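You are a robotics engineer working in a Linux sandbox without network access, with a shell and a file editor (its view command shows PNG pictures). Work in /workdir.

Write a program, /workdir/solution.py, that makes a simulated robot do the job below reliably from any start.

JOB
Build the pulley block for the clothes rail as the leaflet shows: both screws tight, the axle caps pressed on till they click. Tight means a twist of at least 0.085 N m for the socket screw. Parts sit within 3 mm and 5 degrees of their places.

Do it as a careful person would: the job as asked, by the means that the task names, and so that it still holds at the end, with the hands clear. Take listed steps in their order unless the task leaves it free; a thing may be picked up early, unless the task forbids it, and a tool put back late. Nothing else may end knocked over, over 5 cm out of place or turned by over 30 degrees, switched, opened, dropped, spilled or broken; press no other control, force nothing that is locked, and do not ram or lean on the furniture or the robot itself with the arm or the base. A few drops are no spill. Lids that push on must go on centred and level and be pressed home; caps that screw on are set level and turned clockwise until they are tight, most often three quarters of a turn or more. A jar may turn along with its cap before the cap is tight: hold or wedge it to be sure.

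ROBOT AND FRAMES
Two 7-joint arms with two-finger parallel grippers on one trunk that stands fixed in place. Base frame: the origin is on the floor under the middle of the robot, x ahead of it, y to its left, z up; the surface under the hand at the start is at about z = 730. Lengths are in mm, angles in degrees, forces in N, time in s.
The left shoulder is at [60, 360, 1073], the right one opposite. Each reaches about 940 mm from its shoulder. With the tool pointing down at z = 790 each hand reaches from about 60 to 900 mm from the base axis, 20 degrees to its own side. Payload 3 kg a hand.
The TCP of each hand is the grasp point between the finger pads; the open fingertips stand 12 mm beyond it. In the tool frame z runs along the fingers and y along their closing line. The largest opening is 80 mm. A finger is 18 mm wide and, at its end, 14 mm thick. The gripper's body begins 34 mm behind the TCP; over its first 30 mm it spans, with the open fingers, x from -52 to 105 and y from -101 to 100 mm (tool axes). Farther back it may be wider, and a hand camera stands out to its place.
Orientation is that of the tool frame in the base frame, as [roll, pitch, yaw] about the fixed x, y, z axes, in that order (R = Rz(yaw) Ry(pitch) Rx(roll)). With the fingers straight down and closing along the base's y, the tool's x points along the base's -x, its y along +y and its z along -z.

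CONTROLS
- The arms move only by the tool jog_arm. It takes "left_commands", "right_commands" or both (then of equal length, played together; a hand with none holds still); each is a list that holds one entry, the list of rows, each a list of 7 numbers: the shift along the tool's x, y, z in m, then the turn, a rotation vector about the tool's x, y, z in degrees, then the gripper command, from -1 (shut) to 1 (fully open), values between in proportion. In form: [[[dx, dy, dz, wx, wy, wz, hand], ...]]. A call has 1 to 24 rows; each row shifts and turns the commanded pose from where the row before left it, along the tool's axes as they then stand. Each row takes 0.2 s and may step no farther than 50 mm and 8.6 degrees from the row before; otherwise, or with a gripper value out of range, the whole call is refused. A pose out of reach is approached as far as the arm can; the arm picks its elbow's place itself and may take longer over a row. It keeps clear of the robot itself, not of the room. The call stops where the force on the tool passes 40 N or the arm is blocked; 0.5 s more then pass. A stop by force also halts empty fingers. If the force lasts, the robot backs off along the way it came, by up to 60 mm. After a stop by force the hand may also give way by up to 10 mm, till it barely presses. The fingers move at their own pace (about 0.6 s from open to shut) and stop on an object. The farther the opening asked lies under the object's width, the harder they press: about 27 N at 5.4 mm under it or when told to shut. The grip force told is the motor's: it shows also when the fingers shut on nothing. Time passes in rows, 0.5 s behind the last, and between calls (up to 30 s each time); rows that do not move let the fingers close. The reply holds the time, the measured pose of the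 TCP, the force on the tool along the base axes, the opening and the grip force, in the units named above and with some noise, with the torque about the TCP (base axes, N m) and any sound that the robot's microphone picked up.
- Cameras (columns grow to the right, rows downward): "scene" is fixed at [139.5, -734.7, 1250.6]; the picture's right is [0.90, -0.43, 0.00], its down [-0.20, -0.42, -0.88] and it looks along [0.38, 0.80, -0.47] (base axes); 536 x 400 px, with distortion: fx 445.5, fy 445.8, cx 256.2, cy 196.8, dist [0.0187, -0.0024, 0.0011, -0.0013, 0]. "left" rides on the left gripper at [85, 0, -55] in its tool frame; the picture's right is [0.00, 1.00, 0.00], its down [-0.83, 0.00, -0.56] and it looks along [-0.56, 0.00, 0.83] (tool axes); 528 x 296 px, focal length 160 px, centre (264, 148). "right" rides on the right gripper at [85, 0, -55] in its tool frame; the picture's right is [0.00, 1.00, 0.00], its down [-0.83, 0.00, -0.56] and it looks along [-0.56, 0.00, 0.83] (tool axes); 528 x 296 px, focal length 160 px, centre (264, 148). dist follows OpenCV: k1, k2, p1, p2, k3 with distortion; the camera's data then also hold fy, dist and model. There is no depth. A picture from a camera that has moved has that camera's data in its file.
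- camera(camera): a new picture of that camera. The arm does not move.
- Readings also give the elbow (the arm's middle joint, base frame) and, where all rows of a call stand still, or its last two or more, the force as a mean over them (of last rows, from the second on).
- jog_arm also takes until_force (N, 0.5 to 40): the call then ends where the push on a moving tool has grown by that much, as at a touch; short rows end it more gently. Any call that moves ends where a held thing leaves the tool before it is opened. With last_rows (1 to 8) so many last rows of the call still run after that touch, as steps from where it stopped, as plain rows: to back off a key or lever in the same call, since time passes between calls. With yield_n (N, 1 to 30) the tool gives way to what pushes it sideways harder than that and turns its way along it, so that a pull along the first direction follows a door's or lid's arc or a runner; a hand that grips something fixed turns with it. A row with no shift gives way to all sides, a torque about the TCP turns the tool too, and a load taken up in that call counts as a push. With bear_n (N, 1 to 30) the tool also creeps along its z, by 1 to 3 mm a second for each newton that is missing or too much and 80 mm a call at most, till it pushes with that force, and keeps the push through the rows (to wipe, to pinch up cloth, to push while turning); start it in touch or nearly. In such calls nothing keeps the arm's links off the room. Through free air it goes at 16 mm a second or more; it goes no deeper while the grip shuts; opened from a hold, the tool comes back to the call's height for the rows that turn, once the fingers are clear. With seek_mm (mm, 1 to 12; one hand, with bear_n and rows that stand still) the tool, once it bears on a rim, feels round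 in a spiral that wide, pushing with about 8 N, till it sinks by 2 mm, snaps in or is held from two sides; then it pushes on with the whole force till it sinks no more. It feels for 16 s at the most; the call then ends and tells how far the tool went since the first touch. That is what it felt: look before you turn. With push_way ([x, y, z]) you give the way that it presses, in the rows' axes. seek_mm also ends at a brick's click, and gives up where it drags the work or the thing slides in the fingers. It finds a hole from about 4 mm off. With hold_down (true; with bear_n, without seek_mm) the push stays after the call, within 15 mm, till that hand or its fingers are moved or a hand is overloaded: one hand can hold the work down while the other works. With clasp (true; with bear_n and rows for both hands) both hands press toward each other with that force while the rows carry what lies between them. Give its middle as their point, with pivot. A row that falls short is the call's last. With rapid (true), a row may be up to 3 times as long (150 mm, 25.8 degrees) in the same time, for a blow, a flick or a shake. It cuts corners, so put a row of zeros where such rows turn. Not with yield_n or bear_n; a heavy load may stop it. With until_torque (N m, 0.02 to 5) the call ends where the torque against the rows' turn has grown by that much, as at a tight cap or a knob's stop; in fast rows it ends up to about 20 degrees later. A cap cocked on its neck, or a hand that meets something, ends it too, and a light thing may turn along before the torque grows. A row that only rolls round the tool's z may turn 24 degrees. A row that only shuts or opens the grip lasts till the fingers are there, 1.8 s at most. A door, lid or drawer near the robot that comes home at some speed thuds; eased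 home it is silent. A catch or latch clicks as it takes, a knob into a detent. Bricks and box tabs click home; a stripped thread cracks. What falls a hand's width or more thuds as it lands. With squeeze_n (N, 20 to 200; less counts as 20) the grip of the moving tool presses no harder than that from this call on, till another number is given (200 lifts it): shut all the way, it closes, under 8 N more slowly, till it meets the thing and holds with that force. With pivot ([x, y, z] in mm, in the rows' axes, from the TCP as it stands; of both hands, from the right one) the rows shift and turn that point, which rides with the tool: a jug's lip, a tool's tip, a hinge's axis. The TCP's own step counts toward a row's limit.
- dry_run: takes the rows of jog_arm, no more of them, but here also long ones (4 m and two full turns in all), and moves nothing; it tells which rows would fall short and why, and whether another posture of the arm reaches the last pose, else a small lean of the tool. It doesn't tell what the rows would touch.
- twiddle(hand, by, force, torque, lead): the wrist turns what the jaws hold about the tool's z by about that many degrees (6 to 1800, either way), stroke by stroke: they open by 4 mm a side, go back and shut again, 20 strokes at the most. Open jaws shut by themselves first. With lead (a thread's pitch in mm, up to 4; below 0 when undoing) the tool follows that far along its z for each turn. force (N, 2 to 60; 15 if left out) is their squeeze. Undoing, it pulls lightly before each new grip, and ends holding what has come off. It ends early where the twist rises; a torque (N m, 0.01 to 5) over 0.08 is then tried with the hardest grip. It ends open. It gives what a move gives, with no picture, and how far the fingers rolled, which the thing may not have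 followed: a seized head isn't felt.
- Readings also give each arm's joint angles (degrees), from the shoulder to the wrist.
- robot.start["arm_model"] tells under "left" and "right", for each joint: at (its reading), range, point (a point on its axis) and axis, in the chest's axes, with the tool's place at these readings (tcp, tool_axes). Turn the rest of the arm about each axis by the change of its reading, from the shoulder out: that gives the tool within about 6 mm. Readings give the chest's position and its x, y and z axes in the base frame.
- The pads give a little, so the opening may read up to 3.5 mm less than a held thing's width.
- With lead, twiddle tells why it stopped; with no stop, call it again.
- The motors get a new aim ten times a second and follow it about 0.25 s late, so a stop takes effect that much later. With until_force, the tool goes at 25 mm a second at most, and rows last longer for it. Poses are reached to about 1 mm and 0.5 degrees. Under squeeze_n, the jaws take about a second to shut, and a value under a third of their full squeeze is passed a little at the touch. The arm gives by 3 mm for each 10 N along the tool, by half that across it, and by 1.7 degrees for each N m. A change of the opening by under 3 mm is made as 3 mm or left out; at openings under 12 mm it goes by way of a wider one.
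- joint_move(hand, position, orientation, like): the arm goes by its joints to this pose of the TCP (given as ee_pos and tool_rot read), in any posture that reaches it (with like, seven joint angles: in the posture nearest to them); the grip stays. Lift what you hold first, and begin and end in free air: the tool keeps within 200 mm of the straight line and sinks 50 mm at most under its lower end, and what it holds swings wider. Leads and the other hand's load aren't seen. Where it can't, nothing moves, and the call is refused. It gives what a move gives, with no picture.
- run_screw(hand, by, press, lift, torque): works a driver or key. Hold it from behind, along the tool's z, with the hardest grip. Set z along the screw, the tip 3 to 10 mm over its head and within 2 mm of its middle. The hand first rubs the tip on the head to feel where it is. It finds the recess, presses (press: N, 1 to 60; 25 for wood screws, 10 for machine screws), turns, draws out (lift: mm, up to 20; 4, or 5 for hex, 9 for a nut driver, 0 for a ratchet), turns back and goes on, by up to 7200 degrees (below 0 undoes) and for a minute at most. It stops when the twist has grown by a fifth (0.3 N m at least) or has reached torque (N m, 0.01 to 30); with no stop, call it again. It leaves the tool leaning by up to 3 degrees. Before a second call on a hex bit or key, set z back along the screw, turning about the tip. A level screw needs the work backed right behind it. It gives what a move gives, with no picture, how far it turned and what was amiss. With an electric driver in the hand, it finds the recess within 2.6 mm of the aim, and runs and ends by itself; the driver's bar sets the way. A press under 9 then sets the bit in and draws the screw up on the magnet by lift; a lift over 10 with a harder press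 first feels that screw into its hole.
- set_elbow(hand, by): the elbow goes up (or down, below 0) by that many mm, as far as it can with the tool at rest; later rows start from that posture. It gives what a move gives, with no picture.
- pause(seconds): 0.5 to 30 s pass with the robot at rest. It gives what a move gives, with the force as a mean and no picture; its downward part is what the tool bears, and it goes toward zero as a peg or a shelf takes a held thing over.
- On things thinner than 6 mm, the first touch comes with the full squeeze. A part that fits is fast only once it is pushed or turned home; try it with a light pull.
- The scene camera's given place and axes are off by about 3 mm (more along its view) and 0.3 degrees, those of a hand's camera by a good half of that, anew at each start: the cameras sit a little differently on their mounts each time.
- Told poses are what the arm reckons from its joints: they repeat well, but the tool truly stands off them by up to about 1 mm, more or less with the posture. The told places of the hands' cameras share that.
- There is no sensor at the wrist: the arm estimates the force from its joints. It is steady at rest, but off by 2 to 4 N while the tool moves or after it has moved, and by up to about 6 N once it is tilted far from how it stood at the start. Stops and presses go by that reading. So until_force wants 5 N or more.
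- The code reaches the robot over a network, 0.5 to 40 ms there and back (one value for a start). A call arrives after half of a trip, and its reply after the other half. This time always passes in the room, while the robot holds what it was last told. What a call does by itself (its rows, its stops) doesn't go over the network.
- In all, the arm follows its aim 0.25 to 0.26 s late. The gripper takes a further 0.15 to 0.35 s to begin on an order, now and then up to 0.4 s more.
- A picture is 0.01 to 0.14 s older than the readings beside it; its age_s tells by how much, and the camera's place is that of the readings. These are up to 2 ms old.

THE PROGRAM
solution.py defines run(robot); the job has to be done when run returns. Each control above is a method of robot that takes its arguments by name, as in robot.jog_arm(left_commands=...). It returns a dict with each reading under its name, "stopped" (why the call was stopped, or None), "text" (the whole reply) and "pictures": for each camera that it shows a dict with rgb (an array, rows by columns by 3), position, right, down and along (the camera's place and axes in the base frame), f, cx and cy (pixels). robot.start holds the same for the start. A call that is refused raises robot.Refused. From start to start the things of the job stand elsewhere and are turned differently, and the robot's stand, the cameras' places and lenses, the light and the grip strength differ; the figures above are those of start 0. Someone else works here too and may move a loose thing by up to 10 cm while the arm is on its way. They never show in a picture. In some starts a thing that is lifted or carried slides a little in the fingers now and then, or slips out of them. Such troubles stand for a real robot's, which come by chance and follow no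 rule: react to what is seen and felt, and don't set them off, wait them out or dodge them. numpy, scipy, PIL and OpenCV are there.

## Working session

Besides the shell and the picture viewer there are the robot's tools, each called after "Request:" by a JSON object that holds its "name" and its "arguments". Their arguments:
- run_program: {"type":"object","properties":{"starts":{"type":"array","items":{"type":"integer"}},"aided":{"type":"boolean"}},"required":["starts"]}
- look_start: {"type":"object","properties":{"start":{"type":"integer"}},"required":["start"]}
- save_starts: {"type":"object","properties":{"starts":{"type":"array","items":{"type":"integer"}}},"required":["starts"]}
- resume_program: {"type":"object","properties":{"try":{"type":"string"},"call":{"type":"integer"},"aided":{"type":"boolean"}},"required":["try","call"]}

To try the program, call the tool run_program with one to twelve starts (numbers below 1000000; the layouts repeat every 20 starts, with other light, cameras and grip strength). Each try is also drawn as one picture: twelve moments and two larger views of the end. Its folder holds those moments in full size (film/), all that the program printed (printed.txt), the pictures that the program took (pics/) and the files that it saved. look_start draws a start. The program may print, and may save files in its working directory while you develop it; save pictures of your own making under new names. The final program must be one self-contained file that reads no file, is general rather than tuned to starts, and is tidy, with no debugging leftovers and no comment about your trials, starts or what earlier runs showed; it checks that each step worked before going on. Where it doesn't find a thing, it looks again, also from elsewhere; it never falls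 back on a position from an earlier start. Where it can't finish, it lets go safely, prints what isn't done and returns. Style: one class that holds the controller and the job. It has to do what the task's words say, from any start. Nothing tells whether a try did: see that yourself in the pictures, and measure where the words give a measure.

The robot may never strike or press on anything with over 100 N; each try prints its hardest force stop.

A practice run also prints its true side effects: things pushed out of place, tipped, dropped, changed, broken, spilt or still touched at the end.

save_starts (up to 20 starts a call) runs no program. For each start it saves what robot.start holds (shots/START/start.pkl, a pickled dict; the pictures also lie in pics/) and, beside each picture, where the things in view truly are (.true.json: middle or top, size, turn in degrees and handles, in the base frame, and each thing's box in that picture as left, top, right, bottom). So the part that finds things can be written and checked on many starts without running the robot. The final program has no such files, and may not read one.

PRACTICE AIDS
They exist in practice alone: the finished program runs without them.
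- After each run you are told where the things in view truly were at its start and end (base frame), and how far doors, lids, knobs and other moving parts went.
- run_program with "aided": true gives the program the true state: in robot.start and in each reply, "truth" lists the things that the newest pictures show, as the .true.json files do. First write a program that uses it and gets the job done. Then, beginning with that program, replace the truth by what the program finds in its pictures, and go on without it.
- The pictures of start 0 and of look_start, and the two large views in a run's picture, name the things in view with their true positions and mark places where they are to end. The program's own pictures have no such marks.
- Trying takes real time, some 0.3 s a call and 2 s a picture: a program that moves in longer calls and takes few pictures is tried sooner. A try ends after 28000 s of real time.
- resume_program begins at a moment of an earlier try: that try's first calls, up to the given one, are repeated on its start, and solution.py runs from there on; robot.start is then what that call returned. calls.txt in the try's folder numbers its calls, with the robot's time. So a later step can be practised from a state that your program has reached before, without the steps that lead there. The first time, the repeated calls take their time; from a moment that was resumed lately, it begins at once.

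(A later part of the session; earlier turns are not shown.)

```bash
cd /workdir && ls && cat solution.py && cat dev/base1.py && cat dev/vt.py && cat dev/mont.py && ls runs
```

```text
a.png
b.png
dev
layouts.txt
m0.png
m1.png
pics
runs
shots
solution.py
start0
import numpy as np, cv2, pickle
from scipy.spatial.transform import Rotation as Rot
DOWN=np.array([[-1.,0,0],[0,1,0],[0,0,-1]])
def Rz(a): return Rot.from_euler('z',a,degrees=True).as_matrix()
def Ry(a): return Rot.from_euler('y',a,degrees=True).as_matrix()
def Rx(a): return Rot.from_euler('x',a,degrees=True).as_matrix()
def Y(a): return Rz(a)@DOWN
class B:
    def __init__(s,robot):
        s.r=robot; s.last=robot.start; s.g={h:(1. if s.last[h+'_finger_force']<5 else -1.) for h in ('left','right')}; s.f=open('log.txt','w',buffering=1)
        s.cmd={h:s.pose(h) for h in s.g}; s.n=0
    def log(s,*a): print(s.n,*a,file=s.f)
    def pose(s,h):
        return np.array(s.last[h+'_ee_pos']),Rot.from_euler('xyz',s.last[h+'_tool_rot'],degrees=True).as_matrix()
    def call(s,name,**kw):
        s.n+=1; r=getattr(s.r,name)(**kw)
        if 'clock' in r: s.last=r
        return r
    def extra(s):
        return ' | '.join(l for l in s.last['text'].split('\n') if not l.startswith(('left_','right_','chest','clock','left joints','right joints','truth')))
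    def rep(s,h,tag,p=None,R=None):
        q,Q=s.pose(h)
        s.log(tag,h[0],q,*(('err',np.round(q-p,1),np.round(Rot.from_matrix(Q@R.T).as_rotvec(degrees=True),1)) if p is not None else (s.last[h+'_tool_rot'],)),'F',s.last[h+'_contact_force'],'w',s.last[h+'_width'],s.last[h+'_finger_force'],'t',s.last['clock'],s.extra())
    def move(s,h,p,R=None,g=None,step=45,rstep=8,pad=0,**kw):
        p0,R0=s.cmd[h]; p=np.array(p,float)
        if R is None: R=R0
        if g is not None: s.g[h]=g
        rv=Rot.from_matrix(R0.T@R).as_rotvec(degrees=True)
        n=max(1,int(np.ceil(max(np.linalg.norm(p-p0)/step,np.linalg.norm(rv)/rstep))))
        rows=[];Rc=R0
        for i in range(n):
            rows.append(list(Rc.T@(p-p0)/n/1000)+list(rv/n)+[s.g[h]])
            Rc=Rc@Rot.from_rotvec(rv/n,degrees=True).as_matrix()
        rows+=[[0]*6+[s.g[h]]]*pad
        for i in range(0,len(rows),24):
            s.call('jog_arm',**{h+'_commands':[[[float(v) for v in r] for r in rows[i:i+24]]]},**kw)
            if s.last['stopped']: break
        s.rep(h,'move',p,R)
        q,Q=s.pose(h)
        s.cmd[h]=(q,Q) if s.last['stopped'] or np.linalg.norm(q-p)>2 else (p,R)
        return s.last['stopped']
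    def still(s,h,n=1,g=None,**kw):
        if g is not None: s.g[h]=g
        s.call('jog_arm',**{h+'_commands':[[[0]*6+[float(s.g[h])]]*n]},**kw); s.rep(h,'still %s'%kw)
        if 'bear_n' in kw: s.cmd[h]=s.pose(h)
    def cam(s,h,tag=''):
        r=s.call('camera',camera=h); s.log('cam',h,tag); return r['pictures'][h]
def W(w): return w/40-1
def run(robot):
    b=B(robot); data=[]
    T=robot.start['truth']; T=T['things'] if isinstance(T,dict) else T
    c=[t for t in T if t['name']=='lower cheek'][0]['centre']; cx,cy=c[0],c[1]-1
    def snap(h,tag):
        r=b.call('camera',camera=h); t=r.get('truth') or b.last.get('truth')
        data.append(dict(tag=tag,hand=h,pic=r['pictures'][h],pos=b.last[h+'_ee_pos'],rot=b.last[h+'_tool_rot'],width=b.last[h+'_width'],truth=t))
    park={'left':[330,450,1000],'right':[330,-450,1000]}
    b.move('right',park['right'],DOWN)
    for h,s in (('left',1),('right',-1)):
        b.move(h,[cx-130,cy+s*170,950],DOWN); snap(h,'survey')
        b.move(h,[cx+70,cy+s*200,950],DOWN); snap(h,'survey')
        b.move(h,[cx+60,cy,900],DOWN)
        for yaw in (s*70,0,-s*90):
            b.move(h,[cx+(49 if yaw else 85),cy,830],Y(yaw)); snap(h,'calib')
        b.move(h,[cx+49,cy,900],DOWN)
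        for t in T:
            x,y,z=t['centre']; n=t['name']
            if n in ('pulley board','pulley leaflet','lower cheek','upper cheek') or (y>cy)!=(s>0): continue
            if n in ('axle','socket screw') and x>cx-27: continue
            top=t['foot_top_z'][1]
            if n=='hex screwdriver':
                b.move(h,[x,y,915],Y(22.5)); snap(h,n+' hover'); continue
            near=np.hypot(x-cx-65,y-cy+255)<150
            b.move(h,[x+45,y,900],DOWN); snap(h,n+' high')
            if near and abs(x-cx-65)<60: continue
            b.move(h,[x,y,900],DOWN,g=0.5)
            b.move(h,[x,y,max(top+45,812 if abs(abs(y-cy)-165)<70 else 0)],DOWN); snap(h,n+' hover')
            b.move(h,[x,y,900],DOWN,g=1)
        b.move(h,park[h],DOWN)
    pickle.dump(dict(data=data,truth=T,start=robot.start['pictures']),open('data.pkl','wb'))
import numpy as np, cv2, pickle
from scipy.spatial.transform import Rotation as Rot
DOWN=np.array([[-1.,0,0],[0,1,0],[0,0,-1]])
def Rz(a): return Rot.from_euler('z',a,degrees=True).as_matrix()
def Ry(a): return Rot.from_euler('y',a,degrees=True).as_matrix()
def Rx(a): return Rot.from_euler('x',a,degrees=True).as_matrix()
def Y(a): return Rz(a)@DOWN
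class B:
    def __init__(s,robot):
        s.r=robot; s.last=robot.start; s.g={h:(1. if s.last[h+'_finger_force']<5 else -1.) for h in ('left','right')}; s.f=open('log.txt','w',buffering=1)
        s.cmd={h:s.pose(h) for h in s.g}; s.n=0
    def log(s,*a): print(s.n,*a,file=s.f)
    def pose(s,h):
        return np.array(s.last[h+'_ee_pos']),Rot.from_euler('xyz',s.last[h+'_tool_rot'],degrees=True).as_matrix()
    def call(s,name,**kw):
        s.n+=1; r=getattr(s.r,name)(**kw)
        if 'clock' in r: s.last=r
        return r
    def extra(s):
        return ' | '.join(l for l in s.last['text'].split('\n') if not l.startswith(('left_','right_','chest','clock','left joints','right joints','truth')))
    def rep(s,h,tag,p=None,R=None):
        q,Q=s.pose(h)
        s.log(tag,h[0],q,*(('err',np.round(q-p,1),np.round(Rot.from_matrix(Q@R.T).as_rotvec(degrees=True),1)) if p is not None else (s.last[h+'_tool_rot'],)),'F',s.last[h+'_contact_force'],'w',s.last[h+'_width'],s.last[h+'_finger_force'],'t',s.last['clock'],s.extra())
    def move(s,h,p,R=None,g=None,step=45,rstep=8,pad=0,**kw):
        p0,R0=s.cmd[h]; p=np.array(p,float)
        if R is None: R=R0
        if g is not None: s.g[h]=g
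        rv=Rot.from_matrix(R0.T@R).as_rotvec(degrees=True)
        n=max(1,int(np.ceil(max(np.linalg.norm(p-p0)/step,np.linalg.norm(rv)/rstep))))
        rows=[];Rc=R0
        for i in range(n):
            rows.append(list(Rc.T@(p-p0)/n/1000)+list(rv/n)+[s.g[h]])
            Rc=Rc@Rot.from_rotvec(rv/n,degrees=True).as_matrix()
        rows+=[[0]*6+[s.g[h]]]*pad
        for i in range(0,len(rows),24):
            s.call('jog_arm',**{h+'_commands':[[[float(v) for v in r] for r in rows[i:i+24]]]},**kw)
            if s.last['stopped']: break
        s.rep(h,'move',p,R)
        q,Q=s.pose(h)
        s.cmd[h]=(q,Q) if s.last['stopped'] or np.linalg.norm(q-p)>2 else (p,R)
        return s.last['stopped']
    def still(s,h,n=1,g=None,**kw):
        if g is not None: s.g[h]=g
        s.call('jog_arm',**{h+'_commands':[[[0]*6+[float(s.g[h])]]*n]},**kw); s.rep(h,'still %s'%kw)
        if 'bear_n' in kw: s.cmd[h]=s.pose(h)
    def cam(s,h,tag=''):
        r=s.call('camera',camera=h); s.log('cam',h,tag); return r['pictures'][h]
def W(w): return w/40-1
import numpy as np, cv2, json, pickle
from PIL import Image
def load(path):
    d=json.load(open(path+'.json')); d={k:(np.array(v) if isinstance(v,list) else v) for k,v in d.items()}
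    d['rgb']=np.array(Image.open(path+'.png').convert('RGB')); return d
def proj(c,P):
    q=np.asarray(P,float)-c['position']; z=q@c['along']; x=q@c['right']/z; y=q@c['down']/z
    if 'dist' in c:
        k1,k2,p1,p2,k3=c['dist']; r2=x*x+y*y; s=1+k1*r2+k2*r2*r2+k3*r2**3
        x,y=x*s+2*p1*x*y+p2*(r2+2*x*x),y*s+p1*(r2+2*y*y)+2*p2*x*y
    return np.stack([c['cx']+c['f']*x,c['cy']+c.get('fy',c['f'])*y],-1)
def ortho(c,x,y,z,hx,hy,s=6,grid=10,gain=1.0,off=-0.5):
    xs=x+hx-(np.arange(int(2*hx*s))+.5)/s; ys=y+hy-(np.arange(int(2*hy*s))+.5)/s
    X,Y=np.meshgrid(xs,ys,indexing='ij'); uv=proj(c,np.stack([X,Y,0*X+z],-1)).astype(np.float32)+off
    im=cv2.remap(c['rgb'],uv[...,0],uv[...,1],cv2.INTER_CUBIC)
    im=np.clip(255*(im/255.)**(1/gain),0,255).astype(np.uint8)
    if grid:
        for gx in np.arange(-(hx//grid)*grid,hx+.1,grid):
            for gy in np.arange(-(hy//grid)*grid,hy+.1,grid):
                cv2.drawMarker(im,(int((hy-gy)*s),int((hx-gx)*s)),(255,0,0) if gx==0 or gy==0 else (0,255,255),cv2.MARKER_CROSS,5,1)
    return im
def save(n,ims,cols=1):
    h=max(i.shape[0] for i in ims); w=max(i.shape[1] for i in ims)
    W=np.zeros((h*((len(ims)+cols-1)//cols),w*cols,3),np.uint8)
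    for k,i in enumerate(ims):
        if i.ndim==2: i=np.dstack([i]*3)
        W[(k//cols)*h:(k//cols)*h+i.shape[0],(k%cols)*w:(k%cols)*w+i.shape[1]]=i
    Image.fromarray(W).save(n)
import sys
from PIL import Image
# mont.py out cols scale rot files...
out,cols,sc,rot=sys.argv[1],int(sys.argv[2]),float(sys.argv[3]),int(sys.argv[4])
ims=[Image.open(f).convert('RGB').rotate(rot) for f in sys.argv[5:]]
ims=[i.resize((int(i.width*sc),int(i.height*sc)),Image.LANCZOS) for i in ims]
w=max(i.width for i in ims);h=max(i.height for i in ims)
W=Image.new('RGB',(w*cols,h*((len(ims)+cols-1)//cols)))
for k,i in enumerate(ims): W.paste(i,((k%cols)*w,(k//cols)*h))
W.save(out)
002_start0
003_start0
004_start0
005_start0
006_start0
007_start0
008_start0
009_start0
010_start0
011_start24
011_start25
011_start29
011_start32
```

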